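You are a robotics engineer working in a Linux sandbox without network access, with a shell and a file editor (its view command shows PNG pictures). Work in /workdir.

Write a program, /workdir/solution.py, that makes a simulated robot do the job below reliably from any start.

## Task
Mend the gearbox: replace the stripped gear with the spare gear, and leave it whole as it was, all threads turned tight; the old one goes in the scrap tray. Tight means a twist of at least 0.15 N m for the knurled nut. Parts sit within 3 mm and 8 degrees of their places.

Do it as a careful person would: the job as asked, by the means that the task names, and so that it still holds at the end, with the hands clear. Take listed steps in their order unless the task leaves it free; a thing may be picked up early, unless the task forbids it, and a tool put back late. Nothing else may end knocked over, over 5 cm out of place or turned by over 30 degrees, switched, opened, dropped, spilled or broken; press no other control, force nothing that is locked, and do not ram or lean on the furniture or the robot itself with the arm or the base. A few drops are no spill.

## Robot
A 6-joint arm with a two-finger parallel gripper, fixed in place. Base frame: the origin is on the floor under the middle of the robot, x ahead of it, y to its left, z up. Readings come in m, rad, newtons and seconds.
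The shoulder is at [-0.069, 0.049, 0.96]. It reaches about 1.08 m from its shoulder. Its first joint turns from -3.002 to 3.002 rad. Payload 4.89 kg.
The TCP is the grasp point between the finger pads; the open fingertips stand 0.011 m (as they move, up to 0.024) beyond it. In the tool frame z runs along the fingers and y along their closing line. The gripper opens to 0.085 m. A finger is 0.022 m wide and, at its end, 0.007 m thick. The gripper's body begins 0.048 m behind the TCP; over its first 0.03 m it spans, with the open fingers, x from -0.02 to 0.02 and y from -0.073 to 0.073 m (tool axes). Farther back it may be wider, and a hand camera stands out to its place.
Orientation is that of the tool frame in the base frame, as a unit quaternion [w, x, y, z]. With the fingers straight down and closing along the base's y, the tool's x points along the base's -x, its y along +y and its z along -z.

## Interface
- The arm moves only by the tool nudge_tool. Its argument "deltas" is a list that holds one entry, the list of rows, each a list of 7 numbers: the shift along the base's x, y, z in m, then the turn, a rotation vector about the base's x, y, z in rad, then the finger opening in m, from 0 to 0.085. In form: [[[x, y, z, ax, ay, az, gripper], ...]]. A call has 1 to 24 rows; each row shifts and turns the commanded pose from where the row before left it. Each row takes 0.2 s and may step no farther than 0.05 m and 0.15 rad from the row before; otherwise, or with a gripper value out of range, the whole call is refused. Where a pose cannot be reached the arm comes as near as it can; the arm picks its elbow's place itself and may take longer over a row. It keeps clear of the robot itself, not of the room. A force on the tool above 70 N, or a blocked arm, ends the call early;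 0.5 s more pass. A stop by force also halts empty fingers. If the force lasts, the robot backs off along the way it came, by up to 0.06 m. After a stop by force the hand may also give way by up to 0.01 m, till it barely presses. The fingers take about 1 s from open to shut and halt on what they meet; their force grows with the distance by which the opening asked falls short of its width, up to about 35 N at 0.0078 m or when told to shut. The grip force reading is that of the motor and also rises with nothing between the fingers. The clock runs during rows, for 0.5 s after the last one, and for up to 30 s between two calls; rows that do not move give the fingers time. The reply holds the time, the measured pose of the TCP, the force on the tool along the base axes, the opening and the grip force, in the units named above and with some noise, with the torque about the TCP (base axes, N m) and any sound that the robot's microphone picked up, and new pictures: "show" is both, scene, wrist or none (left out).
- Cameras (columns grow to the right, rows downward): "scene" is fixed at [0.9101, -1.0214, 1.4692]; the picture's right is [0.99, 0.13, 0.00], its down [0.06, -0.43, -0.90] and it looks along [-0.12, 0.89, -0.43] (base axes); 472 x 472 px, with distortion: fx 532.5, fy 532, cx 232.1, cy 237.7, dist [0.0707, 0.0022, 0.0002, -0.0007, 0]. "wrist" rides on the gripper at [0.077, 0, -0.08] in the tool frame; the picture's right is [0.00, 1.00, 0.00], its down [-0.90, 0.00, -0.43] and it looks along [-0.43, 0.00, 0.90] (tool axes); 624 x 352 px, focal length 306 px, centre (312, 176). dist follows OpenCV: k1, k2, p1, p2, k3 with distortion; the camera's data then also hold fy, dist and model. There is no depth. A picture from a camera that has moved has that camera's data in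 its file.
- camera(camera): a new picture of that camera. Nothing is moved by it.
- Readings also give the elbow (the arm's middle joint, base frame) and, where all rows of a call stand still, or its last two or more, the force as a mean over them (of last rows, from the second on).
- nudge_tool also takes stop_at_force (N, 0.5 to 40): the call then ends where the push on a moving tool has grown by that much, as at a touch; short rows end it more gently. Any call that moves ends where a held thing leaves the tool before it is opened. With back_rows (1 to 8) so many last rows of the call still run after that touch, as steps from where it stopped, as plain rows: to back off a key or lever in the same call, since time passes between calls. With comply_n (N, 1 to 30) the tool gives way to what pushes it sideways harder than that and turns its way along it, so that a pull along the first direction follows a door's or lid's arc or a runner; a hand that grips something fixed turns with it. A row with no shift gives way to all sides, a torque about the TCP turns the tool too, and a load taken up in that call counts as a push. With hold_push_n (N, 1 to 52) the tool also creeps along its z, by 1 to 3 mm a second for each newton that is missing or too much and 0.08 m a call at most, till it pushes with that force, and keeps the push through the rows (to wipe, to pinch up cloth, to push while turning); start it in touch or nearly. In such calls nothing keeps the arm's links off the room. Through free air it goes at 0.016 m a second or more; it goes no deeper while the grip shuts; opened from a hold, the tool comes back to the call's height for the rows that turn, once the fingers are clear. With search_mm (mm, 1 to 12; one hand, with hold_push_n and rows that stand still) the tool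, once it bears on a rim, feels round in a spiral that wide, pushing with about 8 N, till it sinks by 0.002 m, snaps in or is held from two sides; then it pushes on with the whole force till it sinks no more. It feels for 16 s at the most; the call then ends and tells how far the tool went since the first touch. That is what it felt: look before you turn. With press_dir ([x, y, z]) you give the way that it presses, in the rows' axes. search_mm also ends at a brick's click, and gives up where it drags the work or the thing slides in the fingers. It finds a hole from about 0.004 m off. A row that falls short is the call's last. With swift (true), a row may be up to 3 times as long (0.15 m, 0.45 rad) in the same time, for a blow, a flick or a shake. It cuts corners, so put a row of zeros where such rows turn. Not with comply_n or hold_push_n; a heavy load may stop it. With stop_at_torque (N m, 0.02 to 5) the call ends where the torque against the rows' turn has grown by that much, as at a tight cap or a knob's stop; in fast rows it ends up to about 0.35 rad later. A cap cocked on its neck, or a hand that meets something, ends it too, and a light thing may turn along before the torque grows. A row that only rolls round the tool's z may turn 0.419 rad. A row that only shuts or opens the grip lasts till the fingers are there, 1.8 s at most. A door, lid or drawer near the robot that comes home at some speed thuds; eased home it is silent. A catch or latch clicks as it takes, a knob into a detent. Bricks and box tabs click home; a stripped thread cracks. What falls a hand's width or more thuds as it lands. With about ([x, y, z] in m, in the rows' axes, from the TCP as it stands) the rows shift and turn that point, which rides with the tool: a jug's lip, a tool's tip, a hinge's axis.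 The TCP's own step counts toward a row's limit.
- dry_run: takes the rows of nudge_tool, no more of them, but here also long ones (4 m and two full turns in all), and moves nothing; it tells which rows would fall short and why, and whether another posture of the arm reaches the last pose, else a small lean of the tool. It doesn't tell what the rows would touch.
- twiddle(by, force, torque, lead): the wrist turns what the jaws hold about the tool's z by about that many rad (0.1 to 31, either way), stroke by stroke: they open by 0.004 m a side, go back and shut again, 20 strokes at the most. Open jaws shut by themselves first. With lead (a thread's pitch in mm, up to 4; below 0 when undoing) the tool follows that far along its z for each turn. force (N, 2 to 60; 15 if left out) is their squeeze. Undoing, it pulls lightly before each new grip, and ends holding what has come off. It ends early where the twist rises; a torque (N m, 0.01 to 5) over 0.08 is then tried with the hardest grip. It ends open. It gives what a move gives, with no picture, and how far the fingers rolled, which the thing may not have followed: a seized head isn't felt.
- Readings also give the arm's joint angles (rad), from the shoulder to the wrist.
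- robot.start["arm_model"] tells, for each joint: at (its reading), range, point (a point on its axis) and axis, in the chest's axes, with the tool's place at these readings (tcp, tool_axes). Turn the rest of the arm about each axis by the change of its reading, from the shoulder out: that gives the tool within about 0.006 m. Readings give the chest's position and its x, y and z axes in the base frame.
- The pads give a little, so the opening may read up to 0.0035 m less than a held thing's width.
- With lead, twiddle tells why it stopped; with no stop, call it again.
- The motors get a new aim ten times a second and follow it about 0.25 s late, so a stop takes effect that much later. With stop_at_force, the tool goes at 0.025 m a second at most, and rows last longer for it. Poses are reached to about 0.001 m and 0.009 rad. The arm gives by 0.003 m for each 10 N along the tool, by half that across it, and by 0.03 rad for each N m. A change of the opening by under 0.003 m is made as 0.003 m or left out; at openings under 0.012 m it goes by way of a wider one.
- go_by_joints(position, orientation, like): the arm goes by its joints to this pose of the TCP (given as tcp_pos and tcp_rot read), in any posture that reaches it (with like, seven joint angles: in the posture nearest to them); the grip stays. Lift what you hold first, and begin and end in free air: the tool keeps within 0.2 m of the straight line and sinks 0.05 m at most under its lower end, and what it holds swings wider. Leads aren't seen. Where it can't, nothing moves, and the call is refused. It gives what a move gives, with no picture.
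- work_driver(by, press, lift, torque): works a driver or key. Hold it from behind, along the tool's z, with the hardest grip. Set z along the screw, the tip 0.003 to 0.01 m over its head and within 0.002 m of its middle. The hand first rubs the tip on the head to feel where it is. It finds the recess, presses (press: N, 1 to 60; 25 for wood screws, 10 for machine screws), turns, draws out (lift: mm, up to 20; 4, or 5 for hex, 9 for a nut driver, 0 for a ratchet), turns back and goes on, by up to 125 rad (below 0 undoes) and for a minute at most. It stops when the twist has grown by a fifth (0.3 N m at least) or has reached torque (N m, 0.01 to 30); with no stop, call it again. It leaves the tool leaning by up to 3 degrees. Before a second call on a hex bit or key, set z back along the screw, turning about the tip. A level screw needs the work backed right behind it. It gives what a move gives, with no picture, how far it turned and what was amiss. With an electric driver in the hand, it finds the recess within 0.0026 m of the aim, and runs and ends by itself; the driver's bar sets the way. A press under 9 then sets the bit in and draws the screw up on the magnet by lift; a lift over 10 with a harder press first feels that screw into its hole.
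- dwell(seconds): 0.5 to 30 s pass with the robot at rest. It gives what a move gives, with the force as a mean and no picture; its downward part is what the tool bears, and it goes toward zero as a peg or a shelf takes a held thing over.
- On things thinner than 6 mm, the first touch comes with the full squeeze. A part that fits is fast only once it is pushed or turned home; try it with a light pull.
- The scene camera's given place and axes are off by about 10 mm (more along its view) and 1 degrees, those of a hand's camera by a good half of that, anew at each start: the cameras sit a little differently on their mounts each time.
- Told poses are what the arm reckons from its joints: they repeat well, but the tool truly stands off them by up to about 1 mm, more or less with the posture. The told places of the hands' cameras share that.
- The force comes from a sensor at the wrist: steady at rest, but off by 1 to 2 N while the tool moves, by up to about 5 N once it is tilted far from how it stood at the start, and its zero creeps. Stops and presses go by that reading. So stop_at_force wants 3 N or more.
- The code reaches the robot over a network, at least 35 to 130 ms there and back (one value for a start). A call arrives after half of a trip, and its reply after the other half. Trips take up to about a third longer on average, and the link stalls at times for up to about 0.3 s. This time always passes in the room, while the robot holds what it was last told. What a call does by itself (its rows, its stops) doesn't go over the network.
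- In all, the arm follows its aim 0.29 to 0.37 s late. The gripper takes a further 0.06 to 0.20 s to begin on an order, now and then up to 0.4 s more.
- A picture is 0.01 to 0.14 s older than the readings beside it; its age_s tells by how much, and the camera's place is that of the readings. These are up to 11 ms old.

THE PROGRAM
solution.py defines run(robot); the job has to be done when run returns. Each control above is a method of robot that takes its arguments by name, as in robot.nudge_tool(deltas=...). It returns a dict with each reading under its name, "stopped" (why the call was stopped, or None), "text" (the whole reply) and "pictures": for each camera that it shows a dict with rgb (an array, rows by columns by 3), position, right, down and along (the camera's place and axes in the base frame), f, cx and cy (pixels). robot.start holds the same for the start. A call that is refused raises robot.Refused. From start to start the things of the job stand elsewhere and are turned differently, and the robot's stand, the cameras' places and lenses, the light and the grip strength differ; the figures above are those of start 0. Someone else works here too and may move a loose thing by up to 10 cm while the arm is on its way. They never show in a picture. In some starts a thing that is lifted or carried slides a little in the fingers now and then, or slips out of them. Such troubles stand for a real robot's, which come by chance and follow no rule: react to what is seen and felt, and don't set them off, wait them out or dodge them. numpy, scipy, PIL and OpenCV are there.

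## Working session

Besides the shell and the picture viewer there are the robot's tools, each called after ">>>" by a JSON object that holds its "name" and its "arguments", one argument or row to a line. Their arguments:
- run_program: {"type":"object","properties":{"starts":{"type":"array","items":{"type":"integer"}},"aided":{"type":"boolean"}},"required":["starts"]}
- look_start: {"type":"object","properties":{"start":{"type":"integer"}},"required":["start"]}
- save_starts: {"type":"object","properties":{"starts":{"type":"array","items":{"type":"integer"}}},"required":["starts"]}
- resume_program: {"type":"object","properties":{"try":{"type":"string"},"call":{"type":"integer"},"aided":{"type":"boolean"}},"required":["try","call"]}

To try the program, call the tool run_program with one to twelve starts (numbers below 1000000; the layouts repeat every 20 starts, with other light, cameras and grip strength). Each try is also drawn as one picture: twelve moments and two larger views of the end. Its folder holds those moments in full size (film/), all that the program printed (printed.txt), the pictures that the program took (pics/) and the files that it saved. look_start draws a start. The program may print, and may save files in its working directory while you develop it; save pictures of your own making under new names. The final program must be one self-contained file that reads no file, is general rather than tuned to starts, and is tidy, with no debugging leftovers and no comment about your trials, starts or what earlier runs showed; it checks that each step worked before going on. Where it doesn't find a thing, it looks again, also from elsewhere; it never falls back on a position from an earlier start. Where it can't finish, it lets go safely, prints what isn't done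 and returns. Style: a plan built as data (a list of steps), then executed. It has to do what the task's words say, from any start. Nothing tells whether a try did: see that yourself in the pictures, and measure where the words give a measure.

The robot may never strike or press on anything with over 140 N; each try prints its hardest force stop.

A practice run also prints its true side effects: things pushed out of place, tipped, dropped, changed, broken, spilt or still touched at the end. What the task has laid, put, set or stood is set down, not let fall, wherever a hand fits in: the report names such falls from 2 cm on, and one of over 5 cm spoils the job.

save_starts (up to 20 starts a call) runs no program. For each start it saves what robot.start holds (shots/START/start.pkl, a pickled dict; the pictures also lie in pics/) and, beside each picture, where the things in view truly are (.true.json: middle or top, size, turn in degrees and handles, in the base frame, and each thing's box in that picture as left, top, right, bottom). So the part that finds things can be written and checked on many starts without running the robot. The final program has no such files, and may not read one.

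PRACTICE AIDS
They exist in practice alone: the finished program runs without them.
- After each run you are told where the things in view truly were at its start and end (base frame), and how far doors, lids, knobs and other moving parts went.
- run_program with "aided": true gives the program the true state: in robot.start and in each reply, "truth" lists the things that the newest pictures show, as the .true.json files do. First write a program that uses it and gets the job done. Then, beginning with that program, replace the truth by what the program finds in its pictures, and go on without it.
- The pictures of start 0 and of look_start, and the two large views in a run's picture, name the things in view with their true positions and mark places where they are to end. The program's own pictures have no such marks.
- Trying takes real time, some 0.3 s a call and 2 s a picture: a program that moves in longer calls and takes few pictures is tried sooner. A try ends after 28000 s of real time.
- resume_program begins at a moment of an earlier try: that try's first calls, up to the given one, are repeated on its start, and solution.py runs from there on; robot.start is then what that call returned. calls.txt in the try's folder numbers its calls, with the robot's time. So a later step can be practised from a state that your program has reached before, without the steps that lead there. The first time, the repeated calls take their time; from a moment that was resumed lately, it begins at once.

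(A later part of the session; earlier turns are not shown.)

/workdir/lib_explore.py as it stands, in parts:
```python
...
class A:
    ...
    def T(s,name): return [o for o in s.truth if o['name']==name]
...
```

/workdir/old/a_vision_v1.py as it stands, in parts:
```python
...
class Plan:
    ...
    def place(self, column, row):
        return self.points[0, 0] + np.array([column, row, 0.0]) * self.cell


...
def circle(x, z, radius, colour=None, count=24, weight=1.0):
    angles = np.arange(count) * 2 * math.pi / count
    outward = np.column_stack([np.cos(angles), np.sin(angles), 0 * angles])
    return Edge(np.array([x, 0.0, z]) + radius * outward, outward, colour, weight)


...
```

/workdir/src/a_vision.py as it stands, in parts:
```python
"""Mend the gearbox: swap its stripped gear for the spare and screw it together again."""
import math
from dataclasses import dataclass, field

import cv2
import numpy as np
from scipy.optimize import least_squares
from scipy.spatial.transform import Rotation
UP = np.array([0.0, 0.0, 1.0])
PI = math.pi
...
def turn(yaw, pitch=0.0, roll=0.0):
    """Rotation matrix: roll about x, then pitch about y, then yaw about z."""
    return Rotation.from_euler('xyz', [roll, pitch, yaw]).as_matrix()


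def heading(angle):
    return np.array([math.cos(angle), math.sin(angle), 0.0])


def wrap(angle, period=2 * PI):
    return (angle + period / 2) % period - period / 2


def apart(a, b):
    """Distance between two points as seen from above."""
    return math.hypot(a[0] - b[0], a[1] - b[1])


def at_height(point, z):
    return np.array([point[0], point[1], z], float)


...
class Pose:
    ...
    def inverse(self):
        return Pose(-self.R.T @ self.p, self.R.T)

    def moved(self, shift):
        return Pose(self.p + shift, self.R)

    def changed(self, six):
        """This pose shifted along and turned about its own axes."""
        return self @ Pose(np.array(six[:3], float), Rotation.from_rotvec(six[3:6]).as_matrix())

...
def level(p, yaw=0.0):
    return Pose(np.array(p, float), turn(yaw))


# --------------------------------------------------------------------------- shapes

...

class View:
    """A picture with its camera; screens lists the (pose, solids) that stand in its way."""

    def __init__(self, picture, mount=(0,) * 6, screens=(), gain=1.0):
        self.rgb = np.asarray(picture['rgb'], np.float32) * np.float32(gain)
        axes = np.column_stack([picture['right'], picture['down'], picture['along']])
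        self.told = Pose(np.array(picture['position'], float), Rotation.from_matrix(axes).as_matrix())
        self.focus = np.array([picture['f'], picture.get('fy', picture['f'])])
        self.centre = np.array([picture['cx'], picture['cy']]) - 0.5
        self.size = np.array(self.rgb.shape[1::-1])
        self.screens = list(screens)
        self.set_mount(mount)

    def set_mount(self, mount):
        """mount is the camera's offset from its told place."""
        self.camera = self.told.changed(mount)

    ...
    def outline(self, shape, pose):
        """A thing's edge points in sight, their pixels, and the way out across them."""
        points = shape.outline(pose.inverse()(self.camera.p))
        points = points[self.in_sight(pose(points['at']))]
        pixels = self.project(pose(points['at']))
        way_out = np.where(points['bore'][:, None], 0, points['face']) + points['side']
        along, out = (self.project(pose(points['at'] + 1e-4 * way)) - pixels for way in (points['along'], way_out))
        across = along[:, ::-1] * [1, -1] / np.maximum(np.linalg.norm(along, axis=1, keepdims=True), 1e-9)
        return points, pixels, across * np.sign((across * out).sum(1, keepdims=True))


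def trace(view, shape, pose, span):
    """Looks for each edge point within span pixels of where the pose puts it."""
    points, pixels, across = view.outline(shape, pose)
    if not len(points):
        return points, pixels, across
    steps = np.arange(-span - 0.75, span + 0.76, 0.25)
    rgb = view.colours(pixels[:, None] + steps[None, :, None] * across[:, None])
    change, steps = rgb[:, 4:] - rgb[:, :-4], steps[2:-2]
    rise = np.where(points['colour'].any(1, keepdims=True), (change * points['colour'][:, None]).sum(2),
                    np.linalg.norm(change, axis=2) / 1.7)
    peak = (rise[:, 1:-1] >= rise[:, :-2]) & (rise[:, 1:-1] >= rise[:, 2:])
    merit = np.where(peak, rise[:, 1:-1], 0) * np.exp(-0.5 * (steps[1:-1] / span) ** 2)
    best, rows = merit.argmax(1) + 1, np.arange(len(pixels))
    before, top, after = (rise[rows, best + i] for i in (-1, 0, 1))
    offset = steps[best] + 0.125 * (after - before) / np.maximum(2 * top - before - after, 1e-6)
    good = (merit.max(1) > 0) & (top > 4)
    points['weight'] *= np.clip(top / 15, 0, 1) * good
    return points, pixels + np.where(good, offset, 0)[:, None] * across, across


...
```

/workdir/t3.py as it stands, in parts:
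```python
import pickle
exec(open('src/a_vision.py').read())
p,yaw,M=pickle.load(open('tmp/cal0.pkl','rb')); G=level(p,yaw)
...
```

```bash
cd /workdir && python - <<'EOF'
import re
s=open('src/a_vision.py').read()
head=s[:s.index('# --------------------------------------------------------------------------- shapes')]
open('src/a_poses.py','w').write(head.replace('''import math
from dataclasses import dataclass, field
''','''import math
from dataclasses import dataclass, field, replace
from functools import cached_property
''').replace('''import numpy as np
from scipy.optimize''','''import numpy as np
from scipy.optimize''').rstrip()+'\n')
EOF
mv src/a_vision.py old/a_vision_v2.py
cat > src/b_shapes.py <<'EOF'
# --------------------------------------------------------------------------- shapes

# Weights of red, green and blue that rise across one kind of edge; ANY takes any change.
ANY, TO_LIGHT, TO_WOOD = (0, 0, 0), (0.4, 0.4, 0.2), (1.0, 0, -0.8)
TO_BLUE, FROM_RED = (-0.7, 0, 0.7), (-0.5, 1.0, -0.5)

# A point on an edge: the edge's direction, the faces that meet there, and how it looks.
EDGE = np.dtype([('at', float, 3), ('along', float, 3), ('face', float, 3), ('side', float, 3),
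                 ('colour', float, 3), ('weight', float), ('bore', bool)])


def edge(at, along, face, side, colour, weight, bore=False):
    points = np.zeros(len(at), EDGE)
    for name, value in zip(EDGE.names, (at, along, face, side, colour, weight, bore)):
        points[name] = value
    return points


def ring(middle, radius, face, colour, weight=1.0, bore=False):
    angles = np.linspace(0, 2 * PI, int(np.clip(radius / 0.0003, 16, 48)), endpoint=False)
    out = np.column_stack([np.cos(angles), np.sin(angles), 0 * angles])
    return edge(middle + radius * out, np.cross(UP, out), face * UP, out, colour, weight, bore)


@dataclass
class Solid:
    """A box, or an upright cylinder, in a thing's frame. With no weight it only hides things."""
    middle: np.ndarray
    half: np.ndarray
    colour: tuple = ANY
    weight: float = 1.0
    round: bool = False

    def hides(self, points, eye, swell):
        """Which points it hides from the eye, if it is larger by swell all round."""
        start, half = points - self.middle, self.half + swell
        way = eye - points + 1e-9
        ends = np.stack([(-half - start) / way, (half - start) / way])
        enters, leaves = ends.min(0).max(-1), ends.max(0).min(-1)
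        if self.round:
            a, b = (way[..., :2] ** 2).sum(-1), (way * start)[..., :2].sum(-1)
            root = np.sqrt(np.maximum(b * b - a * ((start[..., :2] ** 2).sum(-1) - half[0] ** 2), 0))
            enters, leaves = np.maximum(enters, (-b - root) / a), np.minimum(leaves, (root - b) / a)
        return np.maximum(enters, 0) < np.minimum(leaves, 1)

    @cached_property
    def corners(self):
        """Points along its sharp edges."""
        if self.round:
            return np.concatenate([ring(self.middle + face * self.half * UP, self.half[0], face,
                                        self.colour, self.weight) for face in (1, -1)])
        parts, axes = [], np.eye(3)
        for along, first, second in ((0, 2, 1), (1, 2, 0), (2, 0, 1)):
            run = np.linspace(-0.86, 0.86, int(np.clip(self.half[along] / 0.002, 1, 24)))
            for face in (axes[first], -axes[first]):
                for side in (axes[second], -axes[second]):
                    at = self.middle + self.half * (face + side + np.outer(run, axes[along]))
                    parts.append(edge(at, axes[along], face, side, self.colour, self.weight))
        return np.concatenate(parts)

    def edges(self, eye):
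        """Its sharp edges and, if it is round, the lines where its wall turns away from the eye."""
        parts = [self.corners]
        if self.round:
            radius, towards = self.half[0], bearing(eye - self.middle)
            spread = math.acos(radius / max(apart(eye, self.middle), radius))
            for way in (towards - spread, towards + spread):
                out, forth = heading(way), heading(way + PI / 2)
                at = self.middle + radius * out + np.outer(np.linspace(-0.7, 0.7, 5), self.half * UP)
                parts.append(edge(at, UP, out + forth, out - forth, self.colour, self.weight))
        return np.concatenate(parts)


def slab(length, width, foot, top, x=0.0, y=0.0, **look):
    return Solid(np.array([x, y, (foot + top) / 2]), np.array([length, width, top - foot]) / 2, **look)


def rod(radius, foot, top, x=0.0, **look):
    return slab(2 * radius, 2 * radius, foot, top, x, round=True, **look)


@dataclass
class Shape:
    """What a thing looks like. Its frame has its origin in the middle of its underside."""
    solids: list
    bores: list = field(default_factory=list)  # each the middle of its mouth, its radius and its colour

    def joined(self, other, place):
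        return Shape(self.solids + [replace(solid, middle=solid.middle + place) for solid in other.solids],
                     self.bores + [(np.add(middle, place), *rest) for middle, *rest in other.bores])

    def outline(self, eye):
        """The points of its edges that show from the eye."""
        points = np.concatenate([solid.edges(eye) for solid in self.solids if solid.weight] +
                                [ring(middle, radius, 1, colour, bore=True) for middle, radius, colour in self.bores])
        face, side = (((eye - points['at']) * points[name]).sum(1) > 0 for name in ('face', 'side'))
        crease = face & side & points['colour'].any(1)
        points = points[np.where(points['bore'], face, (face | side) & ~crease)]
        for solid in self.solids:
            points = points[~solid.hides(points['at'], eye, -0.0002)]
        return points


def fingers(opening):
    """The two fingers and their links, in the hand's frame."""
    tip = 0.033 - math.sqrt(0.057 ** 2 - (opening / 2 - 0.0063) ** 2)
    return [slab(width, thickness, tip + foot, tip + top, y=way * (opening / 2 + 0.0015 + thickness / 2))
            for way in (1, -1) for width, thickness, foot, top in ((0.022, 0.0075, 0, 0.039), (0.036, 0.038, 0.039, 0.09))]
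EOF
cat > src/c_things.py <<'EOF'
# --------------------------------------------------------------------------- things

BENCH = 0.75
WOOD = np.array([175.0, 113.0, 60.0])  # pictures are balanced so that the bench has this colour

# The gearbox, measured from the middle of its underside.
STUD, AXLE = 0.066, 0.027
GEAR_SEAT, BRIDGE_SEAT, NUT_SEAT = 0.038, 0.061, 0.069
AXLE_TOP, STUD_TOP, THREAD_TOP = 0.065, 0.078, 0.074
PITCH = 0.0008
BLOCK_TOP, TRAY_FLOOR = 0.01, 0.004


def wooden(r, g, b):
    return (g > 0.52 * r) & (g < 0.76 * r) & (b > 0.25 * g) & (b < 0.8 * g)


def white(r, g, b):
    return (r > 130) & (b > 0.72 * r) & (b < 1.15 * r)


def blue(r, g, b):
    return (b > 1.3 * r) & (b > 1.1 * g) & (b > 70)


def red(r, g, b):
    return (r > 1.6 * g) & (b > 0.7 * g) & (r > 90)


def brass(r, g, b):
    return (g > 0.7 * r) & (b < 0.95 * g) & (r > 90)


def brown(r, g, b):
    return (g > 0.5 * r) & (g < 0.85 * r) & (b < g)


def grey(r, g, b):
    return (b > 0.8 * r) & (b < 1.3 * r)


@dataclass
class Kind:
    """How a kind of thing is known in a picture, and how it is held."""
    shape: Shape
    tint: callable
    marks: list  # points that show its tint
    period: float = 0.0  # the turn after which it looks the same; none if it is round
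    grip: float = 0.0  # the TCP's height over its underside
    width: float = 0.0  # its width between the fingers


def around(radius, z):
    return [radius * heading(angle) + z * UP for angle in np.arange(6) * PI / 3]


CASING = Kind(Shape([slab(0.1699, 0.0958, 0.0045, 0.0072, colour=TO_WOOD),
                     slab(0.1498, 0.0555, 0.0335, 0.0376, colour=TO_WOOD), slab(0.12, 0.045, 0.006, 0.034, weight=0)] +
                    [solid for way in (1, -1) for solid in (
                        rod(0.0023, BRIDGE_SEAT, STUD_TOP, way * STUD), rod(0.005, GEAR_SEAT, BRIDGE_SEAT, way * STUD, weight=0),
                        rod(0.0195, GEAR_SEAT, 0.05, way * AXLE, weight=0))]),
              grey, [(x, y, 0.0376) for x in (-0.055, 0.055) for y in (-0.022, 0.022)], PI)
BRIDGE = Kind(Shape([slab(0.152, 0.026, 0, 0.008)], [((x, 0, 0.008), 0.00205, TO_BLUE) for x in (-AXLE, 0, AXLE)]),
              blue, [(x, y, 0.008) for x in (-0.04, -0.013, 0.013, 0.04) for y in (-0.007, 0.007)], PI, 0.0248, 0.026)
NUT = Kind(Shape([rod(0.01185, 0, 0.015)], [((0, 0, 0.015), 0.0026, TO_LIGHT)]),
           brass, around(0.007, 0.015), 0, 0.0255, 0.0235)
GEAR = Shape([rod(0.0075, 0, 0.006, weight=0.5), rod(0.0195, 0.006, 0.0125, weight=0.5), rod(0.008, 0.0125, 0.022)],
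             [((0, 0, 0.022), 0.002, TO_LIGHT)])
SPARE_GEAR = Kind(GEAR, white, around(0.013, 0.0125), 0, 0.0385, 0.0157)
STRIPPED_GEAR = replace(SPARE_GEAR, tint=brown)
TRAY = Kind(Shape([slab(0.1, 0.1, 0, 0.024, colour=FROM_RED)]), red, around(0.035, 0.014), PI / 2)
EOF
cat > src/d_pictures.py <<'EOF'
# ------------------------------------------------------------------------- pictures

class View:
    """A picture with its camera; screens lists the (pose, solids) that stand in its way."""

    def __init__(self, picture, mount, gain, screens):
        self.rgb = np.asarray(picture['rgb'], np.float32) * np.float32(gain)
        axes = np.column_stack([picture['right'], picture['down'], picture['along']])
        self.told = Pose(np.array(picture['position'], float), Rotation.from_matrix(axes).as_matrix())
        self.focus = np.array([picture['f'], picture.get('fy', picture['f'])])
        self.centre = np.array([picture['cx'], picture['cy']]) - 0.5
        self.size = np.array(self.rgb.shape[1::-1])
        self.screens = screens
        self.set_mount(mount)

    def set_mount(self, mount):
        """mount is the camera's offset from its told place."""
        self.camera = self.told.changed(mount)

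    def project(self, points):
        local = (points - self.camera.p) @ self.camera.R
        return local[..., :2] / np.maximum(local[..., 2:], 1e-4) * self.focus + self.centre

    def in_sight(self, points):
        pixels = self.project(points)
        seen = ((pixels >= 3) & (pixels <= self.size - 4)).all(-1)
        for pose, solids in self.screens:
            local = pose.inverse()
            for solid in solids:
                seen &= ~solid.hides(local(points), local(self.camera.p), 0.001)
        return seen

    def sample(self, layer, points):
        """What a layer of the picture's size holds where these points show."""
        pixels = np.clip(np.rint(self.project(points)), 0, self.size - 1).astype(int)
        return layer[pixels[..., 1], pixels[..., 0]]

    def tinted(self, tint):
        return tint(*cv2.split(cv2.GaussianBlur(self.rgb, (0, 0), 0.8)))

    @cached_property
    def grain(self):
        """For each pixel a complex number: how plain an edge is there, and twice its direction."""
        slope = (cv2.Scharr(self.rgb, -1, 1, 0) + 1j * cv2.Scharr(self.rgb, -1, 0, 1)) / 32
        doubled = (slope ** 2).mean(2) / ((np.abs(slope) ** 2).mean(2) + 25)
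        return gaussian_filter(doubled, 0.8)

    def outline(self, shape, pose):
        """A thing's edge points in sight, their pixels, and the way out across them."""
        points = shape.outline(pose.inverse()(self.camera.p))
        points = points[self.in_sight(pose(points['at']))]
        pixels = self.project(pose(points['at']))
        way_out = np.where(points['bore'][:, None], 0, points['face']) + points['side']
        along, out = (self.project(pose(points['at'] + 1e-4 * way)) - pixels for way in (points['along'], way_out))
        across = along[:, ::-1] * [1, -1] / np.maximum(np.linalg.norm(along, axis=1, keepdims=True), 1e-9)
        return points, pixels, across * np.sign((across * out).sum(1, keepdims=True))


def grid(reach, cell):
    steps = np.arange(-math.ceil(reach / cell), math.ceil(reach / cell) + 1) * cell
    return np.stack(np.meshgrid(steps, steps, [0.0]), -1)[:, :, 0]


def scan(view, kind, guess, reach, sweep):
    """The poses, up to reach and sweep from the guess, at which the picture is most like the thing."""
    cell = 1.6 * np.linalg.norm(guess.p - view.camera.p) / view.focus[0]
    tinted = view.tinted(kind.tint).astype(np.float32)
    shifts = grid(reach, cell).reshape(-1, 3)
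    if sweep > 0.2:
        shifts = shifts[view.sample(cv2.blur(tinted, (9, 9)), guess(np.mean(kind.marks, 0)) + shifts) > 0.15]
    turns = math.ceil(sweep * kind.shape.solids[0].half[0] / cell)
    found = []
    for angle in np.linspace(-sweep, sweep, 2 * turns + 1):
        pose = Pose(guess.p, turn(angle) @ guess.R)
        marks = pose(kind.marks)
        likely = shifts[view.sample(tinted, marks + shifts[:, None]).mean(1) > 0.45]
        tiles = np.rint(likely / 0.04) @ [1, 1000, 0]
        for tile in np.unique(tiles):
            near = likely[tiles == tile]
            points, _, across = view.outline(kind.shape, pose.moved(near.mean(0)))
            weights = points['weight'] * (across @ [1, -1j]) ** 2
            scores = (view.sample(view.grain, pose(points['at']) + near[:, None]) @ weights).real
            found.append((scores.max() / (np.abs(weights).sum() + 20), pose.moved(near[scores.argmax()])))
    best = []
    for _, pose in sorted(found, key=lambda entry: -entry[0]):
        if len(best) < 3 and all(apart(pose.p, other.p) > 0.01 for other in best):
            best.append(pose)
    return best


def trace(view, shape, pose, span):
    """Looks for each edge point within span pixels of where the pose puts it."""
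    points, pixels, across = view.outline(shape, pose)
    if not len(points):
        return points, pixels, across
    steps = np.arange(-span - 0.75, span + 0.76, 0.25)
    lines = np.float32(pixels[:, None] + steps[None, :, None] * across[:, None])
    rgb = cv2.remap(view.rgb, lines, None, cv2.INTER_CUBIC, borderMode=cv2.BORDER_REPLICATE)
    change, steps = rgb[:, 4:] - rgb[:, :-4], steps[2:-2]
    rise = np.where(points['colour'].any(1, keepdims=True), (change * points['colour'][:, None]).sum(2),
                    np.linalg.norm(change, axis=2) / 1.7)
    peak = (rise[:, 1:-1] >= rise[:, :-2]) & (rise[:, 1:-1] >= rise[:, 2:])
    merit = np.where(peak, rise[:, 1:-1], 0) * np.exp(-0.5 * (steps[1:-1] / span) ** 2)
    best, rows = merit.argmax(1) + 1, np.arange(len(pixels))
    before, top, after = (rise[rows, best + i] for i in (-1, 0, 1))
    offset = steps[best] + 0.125 * (after - before) / np.maximum(2 * top - before - after, 1e-6)
    good = (merit.max(1) > 0) & (top > 4)
    points['weight'] *= np.clip(top / 15, 0, 1) * good
    return points, pixels + np.where(good, offset, 0)[:, None] * across, across


def fit(views, shape, guess, loose, mount=None):
    """Moves the guess until the shape lies on the pictures' edges.

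    loose tells how far it may be off along and about its own axes. If the camera's mount is
    given, that is bettered too, in place. Gives the pose and the share of edges that agree.
    """
    loose = np.array(loose if mount is None else [*loose, *MOUNT_LOOSE], float)
    free, change = loose > 0, np.zeros(len(loose))

    def misses(x):
        change[free] = x
        pose, parts = guess.changed(change), []
        for view, (points, pixels, across) in zip(views, found):
            if mount is not None:
                view.set_mount(mount + change[6:])
            parts.append(((view.project(pose(points['at'])) - pixels) * across).sum(1))
        return np.concatenate(parts)

    for span in (3, 2, 1.5):
        found = [trace(view, shape, guess.changed(change), span) for view in views]
        points = np.concatenate([entry[0] for entry in found])
        best = least_squares(lambda x: np.concatenate([misses(x) * points['weight'], 0.5 * x / loose[free]]),
                             change[free], x_scale=loose[free], loss='cauchy', f_scale=span / 4, max_nfev=10)
        agrees = (np.abs(misses(best.x)) < 0.9) & (points['weight'] > 0.3)
    if mount is not None:
        mount += change[6:]
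    return guess.changed(change), agrees.sum() / max(len(agrees), 50)


def locate(view, kind, guess, reach, sweep=0.0, height=0.0):
    """The pose near the guess that suits the picture best, and how well; height is how unsure its z is."""
    loose = [0.003, 0.003, height, 0, 0, 0.03 * bool(kind.period)]
    fits = [fit([view], kind.shape, pose, loose) for pose in scan(view, kind, guess, reach, min(sweep, kind.period / 2))]
    return max(fits, key=lambda entry: entry[1], default=(guess, 0.0))
EOF
python - <<'EOF'
s=open('/workdir/src/a_poses.py').read()
s=s.replace("from scipy.optimize import","from scipy.ndimage import gaussian_filter\nfrom scipy.optimize import")
s=s.replace('''def wrap(angle''','''def bearing(way):
    return math.atan2(way[1], way[0])


def wrap(angle''')
open('/workdir/src/a_poses.py','w').write(s)
s=open('/workdir/src/d_pictures.py').read()
s=s.replace('''
class View:''','''
MOUNT_LOOSE = np.array([0.006] * 3 + [0.01] * 3)  # how far the hand's camera may sit from its told place


class View:''',1)
open('/workdir/src/d_pictures.py','w').write(s)
EOF
cat > dev.py <<'EOF'
import pickle,glob,sys,os,time
for _f in sorted(glob.glob('/workdir/src/[a-z]_*.py')): exec(compile(open(_f).read(),_f,'exec'))
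np.set_printoptions(precision=2,suppress=True,linewidth=200)
def load(d): return pickle.load(open(f'/workdir/runs/{d}/log.pkl','rb'))
def hand_of(l):
    w,x,y,z=l['rot']; return Pose(np.array(l['pos']),Rotation.from_quat([x,y,z,w]).as_matrix()@np.diag([-1.,1,-1]))
def gain_of(l):
    rgb=l['pic']['rgb'].reshape(-1,3).astype(float); w=rgb[(rgb[:,0]>1.25*rgb[:,1])&(rgb[:,1]>1.3*rgb[:,2])]
    return WOOD/np.median(w,0)
def view_of(l,mount,gain=None): return View(l['pic'],mount,gain_of(l) if gain is None else gain,[(hand_of(l),fingers(l['width']))])
def draw(view,items,scale=2,mask=False,text=''):
    im=cv2.resize(np.clip(view.rgb,0,255).astype(np.uint8)[:,:,::-1],None,fx=scale,fy=scale,interpolation=cv2.INTER_CUBIC).copy()
    for shape,pose in items:
        pts,px,ac=view.outline(shape,pose)
        for p,q in zip(pts,px):
            cv2.circle(im,tuple(np.round(((q+0.5)*scale-0.5)*16).astype(int)),12,(0,0,255) if p['bore'] else (0,255,0) if p['colour'].any() else (255,255,0),-1,cv2.LINE_AA,4)
    if mask:
        u,v=np.meshgrid(np.arange(624),np.arange(352)); d=np.stack([(u-view.centre[0])/view.focus[0],(v-view.centre[1])/view.focus[1],1+0*u],-1)
        m=cv2.resize(view.in_sight(view.camera(d*0.3)).astype(np.uint8),None,fx=scale,fy=scale,interpolation=0)
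        im[cv2.morphologyEx(m,cv2.MORPH_GRADIENT,np.ones((2,2)))>0]=(255,0,255)
    cv2.putText(im,text,(5,20),0,0.6,(0,255,255),2)
    return im
def sheet(ims,cols=2,name='s'):
    h=max(i.shape[0] for i in ims); w=max(i.shape[1] for i in ims)
    ims=[np.pad(i,((0,h-i.shape[0]),(0,w-i.shape[1]),(0,0))) for i in ims]
    while len(ims)%cols: ims.append(ims[0]*0)
    cv2.imwrite(f'/workdir/tmp/{name}.png',np.vstack([np.hstack(ims[k:k+cols]) for k in range(0,len(ims),cols)]))
EOF
cat > t10.py <<'EOF'
exec(open('dev.py').read())
cal=pickle.load(open('tmp/cal008.pkl','rb'))
ims=[]
for d,(p,yaw,M) in cal.items():
    L=load(d[5:]); T={o['name']:o for o in L[0]['truth']}
    out=[d[-2:]]; items=[]
    for kind,z,tp,m in ((BRIDGE,0.061,T['gearbox']['centre'],np.zeros(6)),(SPARE_GEAR,0.01,T['spare gear']['centre'],M),(TRAY,0,T['scrap']['top'],M)):
        v=view_of(L[0],m); t=time.time()
        g=level(at_height(np.array(L[0]['pos'])*1.15,BENCH+z))
        c=scan(v,kind,g,0.4,kind.period/2); t=time.time()-t
        fs=[fit([v],kind.shape,q,[.003,.003,0.01 if kind is BRIDGE else 0,0,0,.03*bool(kind.period)]) for q in c]
        out+=['|',round(t,1),[(round(apart(q.p,tp)*1000),round(float(s),2)) for q,s in fs]]
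        if kind is not BRIDGE: items+=[(kind.shape,fs[0][0])]
    print(*out); ims.append(draw(v,items,1))
sheet(ims,3)
EOF
python t10.py
```

```text
22 | 0.6 [(1, 0.93), (26, 0.79), (28, 0.77)] | 0.2 [(2, 0.89), (227, 0.57), (213, 0.39)] | 0.4 [(2, 0.69), (25, 0.4), (2, 0.7)]
23 | 0.5 [(3, 0.94), (12, 0.53), (24, 0.76)] | 0.1 [(2, 0.83), (183, 0.55), (196, 0.48)] | 0.4 [(3, 0.45), (21, 0.29), (9, 0.13)]
24 | 0.6 [(3, 0.92), (26, 0.76), (15, 0.44)] | 0.2 [(3, 0.79), (257, 0.51), (259, 0.48)] | 0.4 [(3, 0.57), (11, 0.46), (8, 0.27)]
25 | 0.6 [(9, 0.92), (28, 0.75), (25, 0.76)] | 0.2 [(2, 0.87), (334, 0.28), (344, 0.22)] | 0.4 [(4, 0.37), (25, 0.3), (20, 0.25)]
26 | 0.5 [(4, 0.93), (29, 0.74), (36, 0.47)] | 0.2 [(2, 0.89), (216, 0.62), (514, 0.38)] | 0.5 [(11, 0.67), (17, 0.26), (10, 0.24)]
27 | 0.5 [(6, 0.82), (25, 0.74), (29, 0.7)] | 0.2 [(2, 0.84), (355, 0.35), (249, 0.6)] | 0.4 [(1, 0.66), (13, 0.56), (6, 0.26)]
28 | 0.5 [(2, 0.87), (22, 0.73), (30, 0.81)] | 0.1 [(3, 0.79), (256, 0.62), (262, 0.58)] | 0.4 [(5, 0.44), (22, 0.23), (7, 0.27)]
29 | 0.6 [(7, 0.86), (21, 0.76), (25, 0.53)] | 0.2 [(1, 0.84), (284, 0.54), (392, 0.24)] | 0.5 [(1, 0.67), (24, 0.36), (12, 0.67)]
31 | 0.5 [(6, 0.93), (33, 0.79), (44, 0.35)] | 0.1 [(2, 0.92), (394, 0.09), (407, 0.24)] | 0.5 [(2, 0.44), (24, 0.32), (20, 0.21)]
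33 | 0.6 [(7, 0.7), (22, 0.4), (26, 0.55)] | 0.2 [(1, 0.65), (519, 0.48), (274, 0.57)] | 0.5 [(3, 0.44), (20, 0.4), (2, 0.19)]
35 | 0.4 [(2, 0.93), (28, 0.76), (26, 0.74)] | 0.1 [(0, 0.9), (324, 0.35), (268, 0.44)] | 0.5 [(2, 0.46), (15, 0.46), (16, 0.19)]
39 | 0.5 [(4, 0.81), (17, 0.7), (34, 0.74)] | 0.2 [(3, 0.86), (257, 0.4), (289, 0.52)] | 0.5 [(3, 0.44), (25, 0.26), (9, 0.28)]
```

View /workdir/tmp/s.png

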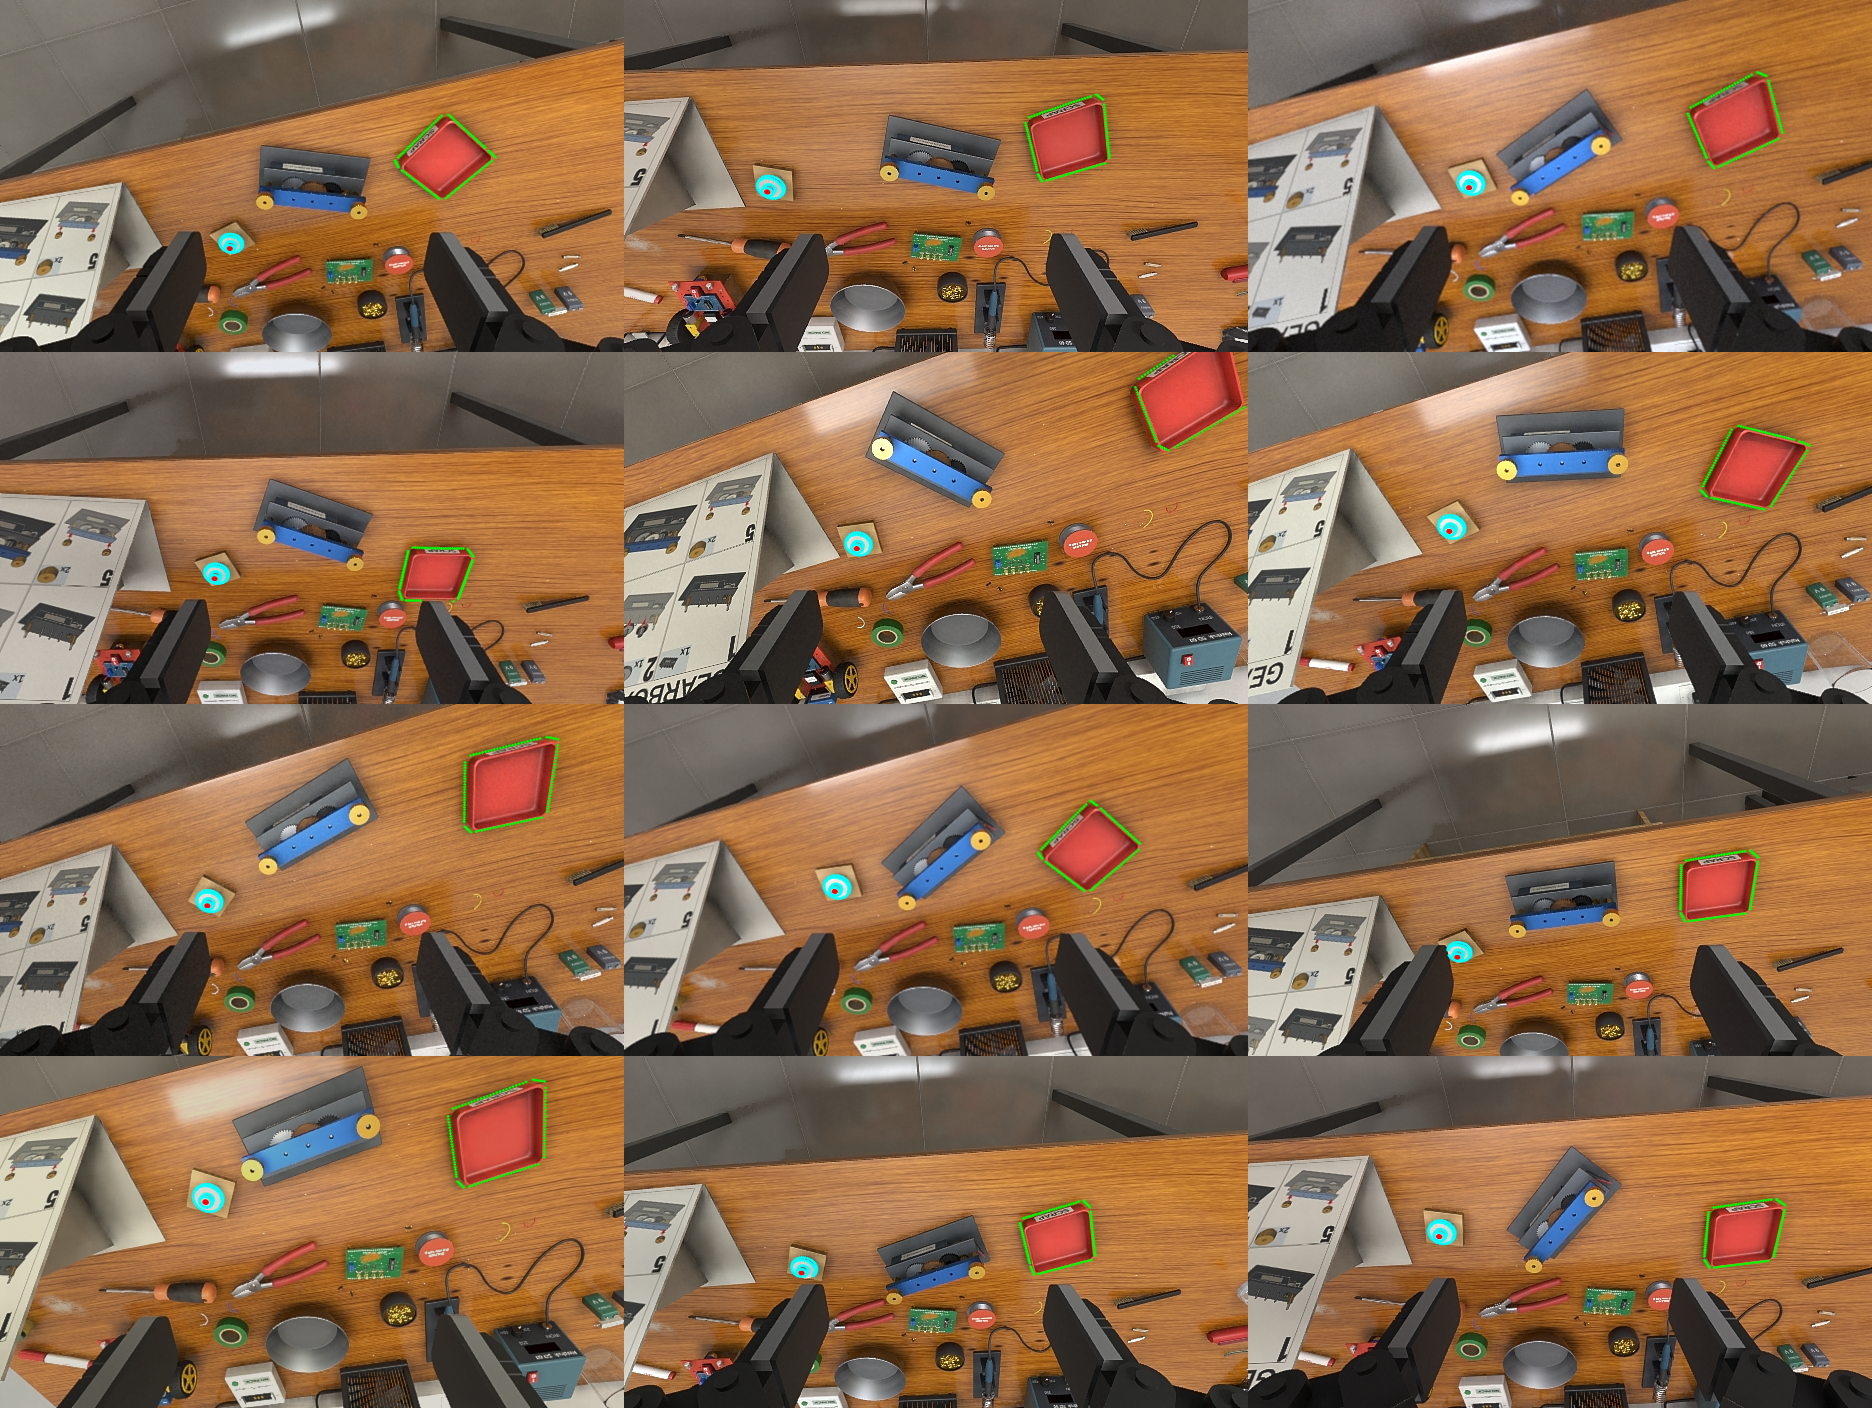

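```bash
cd /workdir && cat > t10.py <<'EOF'
exec(open('dev.py').read())
cal=pickle.load(open('tmp/cal008.pkl','rb'))
def like(view,kind,pose):
    points,_,across=view.outline(kind.shape,pose)
    w=points['weight']*(across@[1,-1j])**2
    return (view.sample(view.grain,pose(points['at']))@w).real/(np.abs(w).sum()+20), view.sample(view.tinted(kind.tint),pose(kind.marks)).mean()
TRAY.shape=Shape([slab(0.1,0.1,0.022,0.024)])
W=CASING.shape.joined(BRIDGE.shape,UP*BRIDGE_SEAT).joined(NUT.shape,[STUD,0,NUT_SEAT]).joined(NUT.shape,[-STUD,0,NUT_SEAT])
WH=Kind(W,blue,np.array(BRIDGE.marks)+UP*BRIDGE_SEAT,PI)
for d,(p,yaw,M) in cal.items():
  L=load(d[5:]); T={o['name']:o for o in L[0]['truth']}
  for i in (0,1,8):
    out=[d[-2:],i]; items=[]
    for kind,z,tp,m in ((WH,0.0,T['gearbox']['centre'],np.zeros(6)),(SPARE_GEAR,0.01,T['spare gear']['centre'],M),(TRAY,0,T['scrap']['top'],M)):
        v=view_of(L[i],m); t=time.time()
        g=level(at_height(np.array(L[0]['pos'])*1.15,BENCH+z))
        c=scan(v,kind,g,0.4,kind.period/2); t=time.time()-t
        fs=[fit([v],kind.shape,q,[.003,.003,0.01 if kind is WH else 0,0,0,.03*bool(kind.period)]) for q in c]
        out+=['|',round(t,1),*['%d:%.2f,%.2f,%.1f'%(round(apart(q.p,tp)*1000),s,*like(v,kind,q)) for q,s in fs]]
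    print(*out)
EOF
python t10.py
```

```text
22 0 | 1.7 1:0.85,0.56,1.0 18:0.39,0.24,0.5 10:0.45,0.22,0.6 | 0.2 2:0.89,0.47,1.0 227:0.57,0.11,0.3 213:0.39,0.13,1.0 | 0.5 5:0.78,0.55,1.0 12:0.79,0.47,1.0 11:0.58,0.28,1.0
22 1 | 2.0 1:0.75,0.63,1.0 27:0.42,0.28,0.8 27:0.46,0.25,0.8 | 0.2 1:0.88,0.50,1.0 384:0.36,0.23,0.7 233:0.38,0.17,0.5 | 0.7 2:0.72,0.62,1.0 17:0.74,0.43,1.0 23:0.65,0.25,0.8
22 8 | 0.0 | 0.2 0:0.75,0.41,1.0 115:0.43,0.11,0.7 273:0.47,0.09,0.8 | 0.2 363:0.73,0.23,0.5 344:0.72,0.16,0.5 373:0.62,0.19,0.7
23 0 | 1.4 3:0.88,0.56,1.0 15:0.46,0.23,0.8 14:0.48,0.21,0.4 | 0.1 2:0.83,0.42,1.0 183:0.55,0.13,0.7 196:0.48,0.19,0.7 | 0.6 3:0.88,0.56,1.0 16:0.73,0.46,0.8 373:0.73,0.25,0.5
23 1 | 2.0 2:0.79,0.60,1.0 25:0.48,0.28,0.8 14:0.39,0.22,0.5 | 0.1 2:0.83,0.39,1.0 203:0.40,0.20,0.5 150:0.63,0.15,0.7 | 0.8 2:0.73,0.55,1.0 12:0.69,0.42,1.0 352:0.73,0.24,0.5
23 8 | 0.0 | 0.2 1:0.79,0.28,1.0 169:0.32,0.17,0.8 18:0.38,0.12,0.5 | 0.2 382:0.74,0.29,0.7 365:0.61,0.19,0.5 408:0.67,0.13,0.3
24 0 | 2.2 3:0.78,0.62,1.0 20:0.41,0.27,0.5 25:0.45,0.23,0.8 | 0.2 3:0.79,0.50,1.0 257:0.51,0.30,0.3 259:0.48,0.12,1.0 | 0.5 4:0.84,0.57,1.0 29:0.59,0.29,0.7 16:0.66,0.27,0.8
24 1 | 2.2 3:0.75,0.66,1.0 27:0.45,0.27,0.8 13:0.35,0.26,0.6 | 0.2 2:0.88,0.54,1.0 255:0.43,0.28,0.3 198:0.42,0.11,0.5 | 0.7 2:0.89,0.64,1.0 30:0.63,0.30,0.7 11:0.58,0.30,1.0
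24 8 | 4.5 1:0.85,0.65,0.8 16:0.50,0.37,0.9 9:0.39,0.31,0.5 | 0.3 0:0.75,0.47,1.0 256:0.44,0.28,0.0 345:0.38,0.16,0.8 | 0.2 351:0.73,0.23,0.7 362:0.61,0.18,0.5 362:0.69,0.19,0.5
25 0 | 1.9 8:0.86,0.55,1.0 13:0.44,0.24,0.5 21:0.47,0.22,0.4 | 0.1 2:0.87,0.46,1.0 334:0.28,-0.02,1.0 344:0.22,-0.05,1.0 | 0.5 2:0.88,0.58,1.0 13:0.88,0.49,0.8 21:0.69,0.44,0.8
25 1 | 2.0 8:0.76,0.60,1.0 23:0.45,0.28,0.8 7:0.36,0.22,0.6 | 0.2 2:0.83,0.47,1.0 145:0.40,0.19,0.5 139:0.40,0.17,0.5 | 0.8 1:0.82,0.63,1.0 24:0.72,0.37,0.8 12:0.56,0.31,1.0
25 8 | 0.0 | 0.3 1:0.75,0.32,1.0 213:0.33,-0.01,1.0 201:0.18,0.16,1.0 | 0.2 295:0.61,0.26,0.2 284:0.73,0.23,0.3 306:0.51,0.09,0.5
26 0 | 1.9 4:0.84,0.62,1.0 21:0.42,0.23,0.5 11:0.41,0.24,0.5 | 0.2 2:0.89,0.46,1.0 216:0.62,0.23,0.3 514:0.38,0.15,1.0 | 0.6 2:0.92,0.62,1.0 7:0.71,0.38,1.0 16:0.69,0.30,0.8
26 1 | 2.2 3:0.79,0.61,1.0 15:0.38,0.21,0.5 9:0.40,0.22,0.6 | 0.2 2:0.85,0.43,1.0 318:0.67,0.16,0.7 170:0.45,0.21,0.7 | 1.0 2:0.75,0.58,1.0 14:0.65,0.33,1.0 10:0.68,0.38,1.0
26 8 | 1.9 438:0.42,0.13,0.4 419:0.42,0.11,0.4 459:0.44,0.15,0.5 | 0.4 1:0.74,0.30,1.0 212:0.43,0.22,0.3 225:0.54,0.17,0.3 | 0.2 400:0.71,0.25,0.7 381:0.72,0.21,0.5 409:0.76,0.18,0.5
27 0 | 1.9 6:0.81,0.63,1.0 29:0.49,0.25,0.8 19:0.43,0.23,0.5 | 0.2 2:0.84,0.47,1.0 355:0.35,0.19,1.0 249:0.60,0.20,0.3 | 0.6 3:0.93,0.63,1.0 11:0.68,0.38,1.0 11:0.61,0.30,1.0
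27 1 | 1.7 6:0.77,0.64,1.0 21:0.38,0.23,0.5 7:0.40,0.23,0.6 | 0.2 2:0.89,0.48,1.0 345:0.15,0.12,1.0 339:0.64,0.17,0.7 | 0.7 3:0.78,0.62,1.0 9:0.66,0.46,1.0 11:0.57,0.32,1.0
27 8 | 0.5 475:0.43,0.10,0.4 467:0.40,0.09,0.5 467:0.28,0.06,0.2 | 0.3 0:0.77,0.32,1.0 342:0.47,0.15,0.8 260:0.48,0.15,0.3 | 0.2 377:0.77,0.29,0.7 355:0.75,0.21,0.5 385:0.64,0.19,0.5
28 0 | 2.0 2:0.81,0.63,1.0 15:0.43,0.25,0.6 26:0.50,0.25,0.8 | 0.1 3:0.79,0.45,1.0 256:0.62,0.29,0.0 262:0.58,0.25,0.0 | 0.5 4:0.78,0.61,1.0 18:0.67,0.43,1.0 19:0.69,0.34,1.0
28 1 | 1.5 1:0.79,0.65,1.0 25:0.47,0.27,0.8 14:0.40,0.23,0.5 | 0.2 3:0.85,0.47,1.0 250:0.41,0.22,0.3 350:0.25,0.17,1.0 | 0.7 5:0.65,0.59,1.0 19:0.55,0.40,0.8 21:0.66,0.36,0.7
28 8 | 0.0 | 0.2 1:0.75,0.36,1.0 207:0.41,0.14,0.7 283:0.51,0.05,0.8 | 0.2 407:0.63,0.30,0.7 391:0.66,0.23,0.5 415:0.61,0.18,0.5
29 0 | 2.1 7:0.83,0.63,1.0 12:0.38,0.26,0.6 23:0.54,0.27,0.8 | 0.2 1:0.84,0.47,1.0 284:0.54,0.26,0.3 392:0.24,0.14,1.0 | 0.6 3:0.81,0.60,1.0 19:0.73,0.42,0.7 8:0.67,0.36,1.0
29 1 | 2.0 6:0.80,0.66,1.0 30:0.43,0.28,0.8 23:0.43,0.26,0.8 | 0.2 1:0.83,0.49,1.0 286:0.60,0.24,0.0 219:0.50,0.15,0.8 | 0.7 3:0.88,0.64,1.0 18:0.79,0.45,0.8 11:0.67,0.37,1.0
29 8 | 65.1 5:0.86,0.62,1.0 16:0.46,0.34,0.9 18:0.45,0.30,0.6 | 0.2 0:0.76,0.40,1.0 194:0.06,0.03,0.5 393:0.21,0.05,0.7 | 0.2 332:0.59,0.29,0.3 314:0.61,0.19,0.5 296:0.66,0.21,0.3
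31 0 | 1.7 8:0.88,0.56,1.0 15:0.46,0.28,0.8 13:0.47,0.20,0.6 | 0.2 2:0.92,0.43,1.0 394:0.09,0.03,1.0 407:0.24,0.14,0.8 | 0.6 4:0.87,0.60,1.0 20:0.76,0.50,0.8 23:0.85,0.42,0.8
31 1 | 2.5 7:0.82,0.62,1.0 10:0.41,0.23,0.6 13:0.37,0.22,0.6 | 0.2 1:0.81,0.46,1.0 17:0.52,0.13,0.5 173:0.46,0.14,0.7 | 0.9 3:0.80,0.64,1.0 27:0.60,0.31,0.8 22:0.67,0.30,0.8
31 8 | 3.0 62:0.63,0.34,0.5 79:0.54,0.32,0.5 57:0.08,0.07,0.6 | 0.2 0:0.77,0.33,1.0 182:0.34,0.14,0.3 201:0.35,0.12,0.5 | 0.2 400:0.70,0.24,0.3 377:0.67,0.22,0.2 406:0.70,0.23,0.5
33 0 | 1.9 7:0.74,0.64,1.0 29:0.45,0.25,0.8 17:0.32,0.23,0.6 | 0.2 1:0.65,0.36,1.0 519:0.48,0.22,0.7 274:0.57,0.25,0.3 | 0.5 3:0.82,0.62,1.0 20:0.75,0.42,0.8 19:0.61,0.39,1.0
33 1 | 2.2 6:0.75,0.64,1.0 24:0.40,0.27,0.8 29:0.40,0.27,0.8 | 0.2 1:0.60,0.34,1.0 373:0.00,0.18,1.0 210:0.41,0.14,0.7 | 0.7 3:0.81,0.60,1.0 20:0.79,0.40,0.8 18:0.53,0.34,1.0
33 8 | 5.2 48:0.57,0.43,0.5 84:0.62,0.44,0.5 69:0.62,0.43,0.9 | 0.3 1:0.72,0.30,1.0 353:0.67,0.21,0.7 370:0.38,0.18,1.0 | 0.2 331:0.70,0.22,0.5 319:0.65,0.23,0.5 343:0.67,0.20,0.7
35 0 | 1.2 2:0.86,0.54,1.0 25:0.45,0.22,0.5 7:0.49,0.23,0.4 | 0.1 0:0.90,0.43,1.0 324:0.35,0.02,1.0 268:0.44,0.08,0.7 | 0.6 3:0.85,0.55,1.0 14:0.69,0.42,0.8 358:0.78,0.31,0.3
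35 1 | 2.6 2:0.80,0.63,1.0 27:0.51,0.26,0.8 13:0.37,0.25,0.5 | 0.2 1:0.82,0.42,1.0 165:0.32,0.23,0.5 21:0.56,0.11,0.3 | 0.9 1:0.78,0.60,1.0 17:0.72,0.33,0.8 13:0.58,0.28,1.0
35 8 | 4.5 0:0.78,0.57,0.5 7:0.52,0.36,0.6 26:0.49,0.27,0.6 | 0.3 1:0.75,0.31,1.0 202:0.32,0.19,0.8 254:0.43,0.09,0.8 | 0.2 374:0.67,0.25,0.7 346:0.68,0.22,0.3 392:0.68,0.18,0.5
39 0 | 2.1 4:0.80,0.62,1.0 15:0.41,0.25,0.6 13:0.42,0.23,0.6 | 0.2 3:0.86,0.47,1.0 257:0.40,0.10,1.0 289:0.52,0.13,1.0 | 0.7 5:0.87,0.56,1.0 25:0.79,0.48,0.7 18:0.71,0.42,0.8
39 1 | 1.9 4:0.85,0.66,1.0 14:0.35,0.23,0.6 11:0.38,0.23,0.6 | 0.2 3:0.85,0.44,1.0 202:0.42,-0.01,0.7 157:0.38,0.15,0.5 | 0.9 2:0.79,0.61,1.0 19:0.66,0.47,0.8 16:0.75,0.41,0.8
39 8 | 76.1 3:0.85,0.59,1.0 14:0.49,0.33,0.8 53:0.22,0.23,0.8 | 0.3 2:0.75,0.32,1.0 279:0.62,0.20,0.3 181:0.55,0.15,0.5 | 0.2 351:0.62,0.34,0.3 335:0.67,0.33,0.3 368:0.67,0.27,0.5
```

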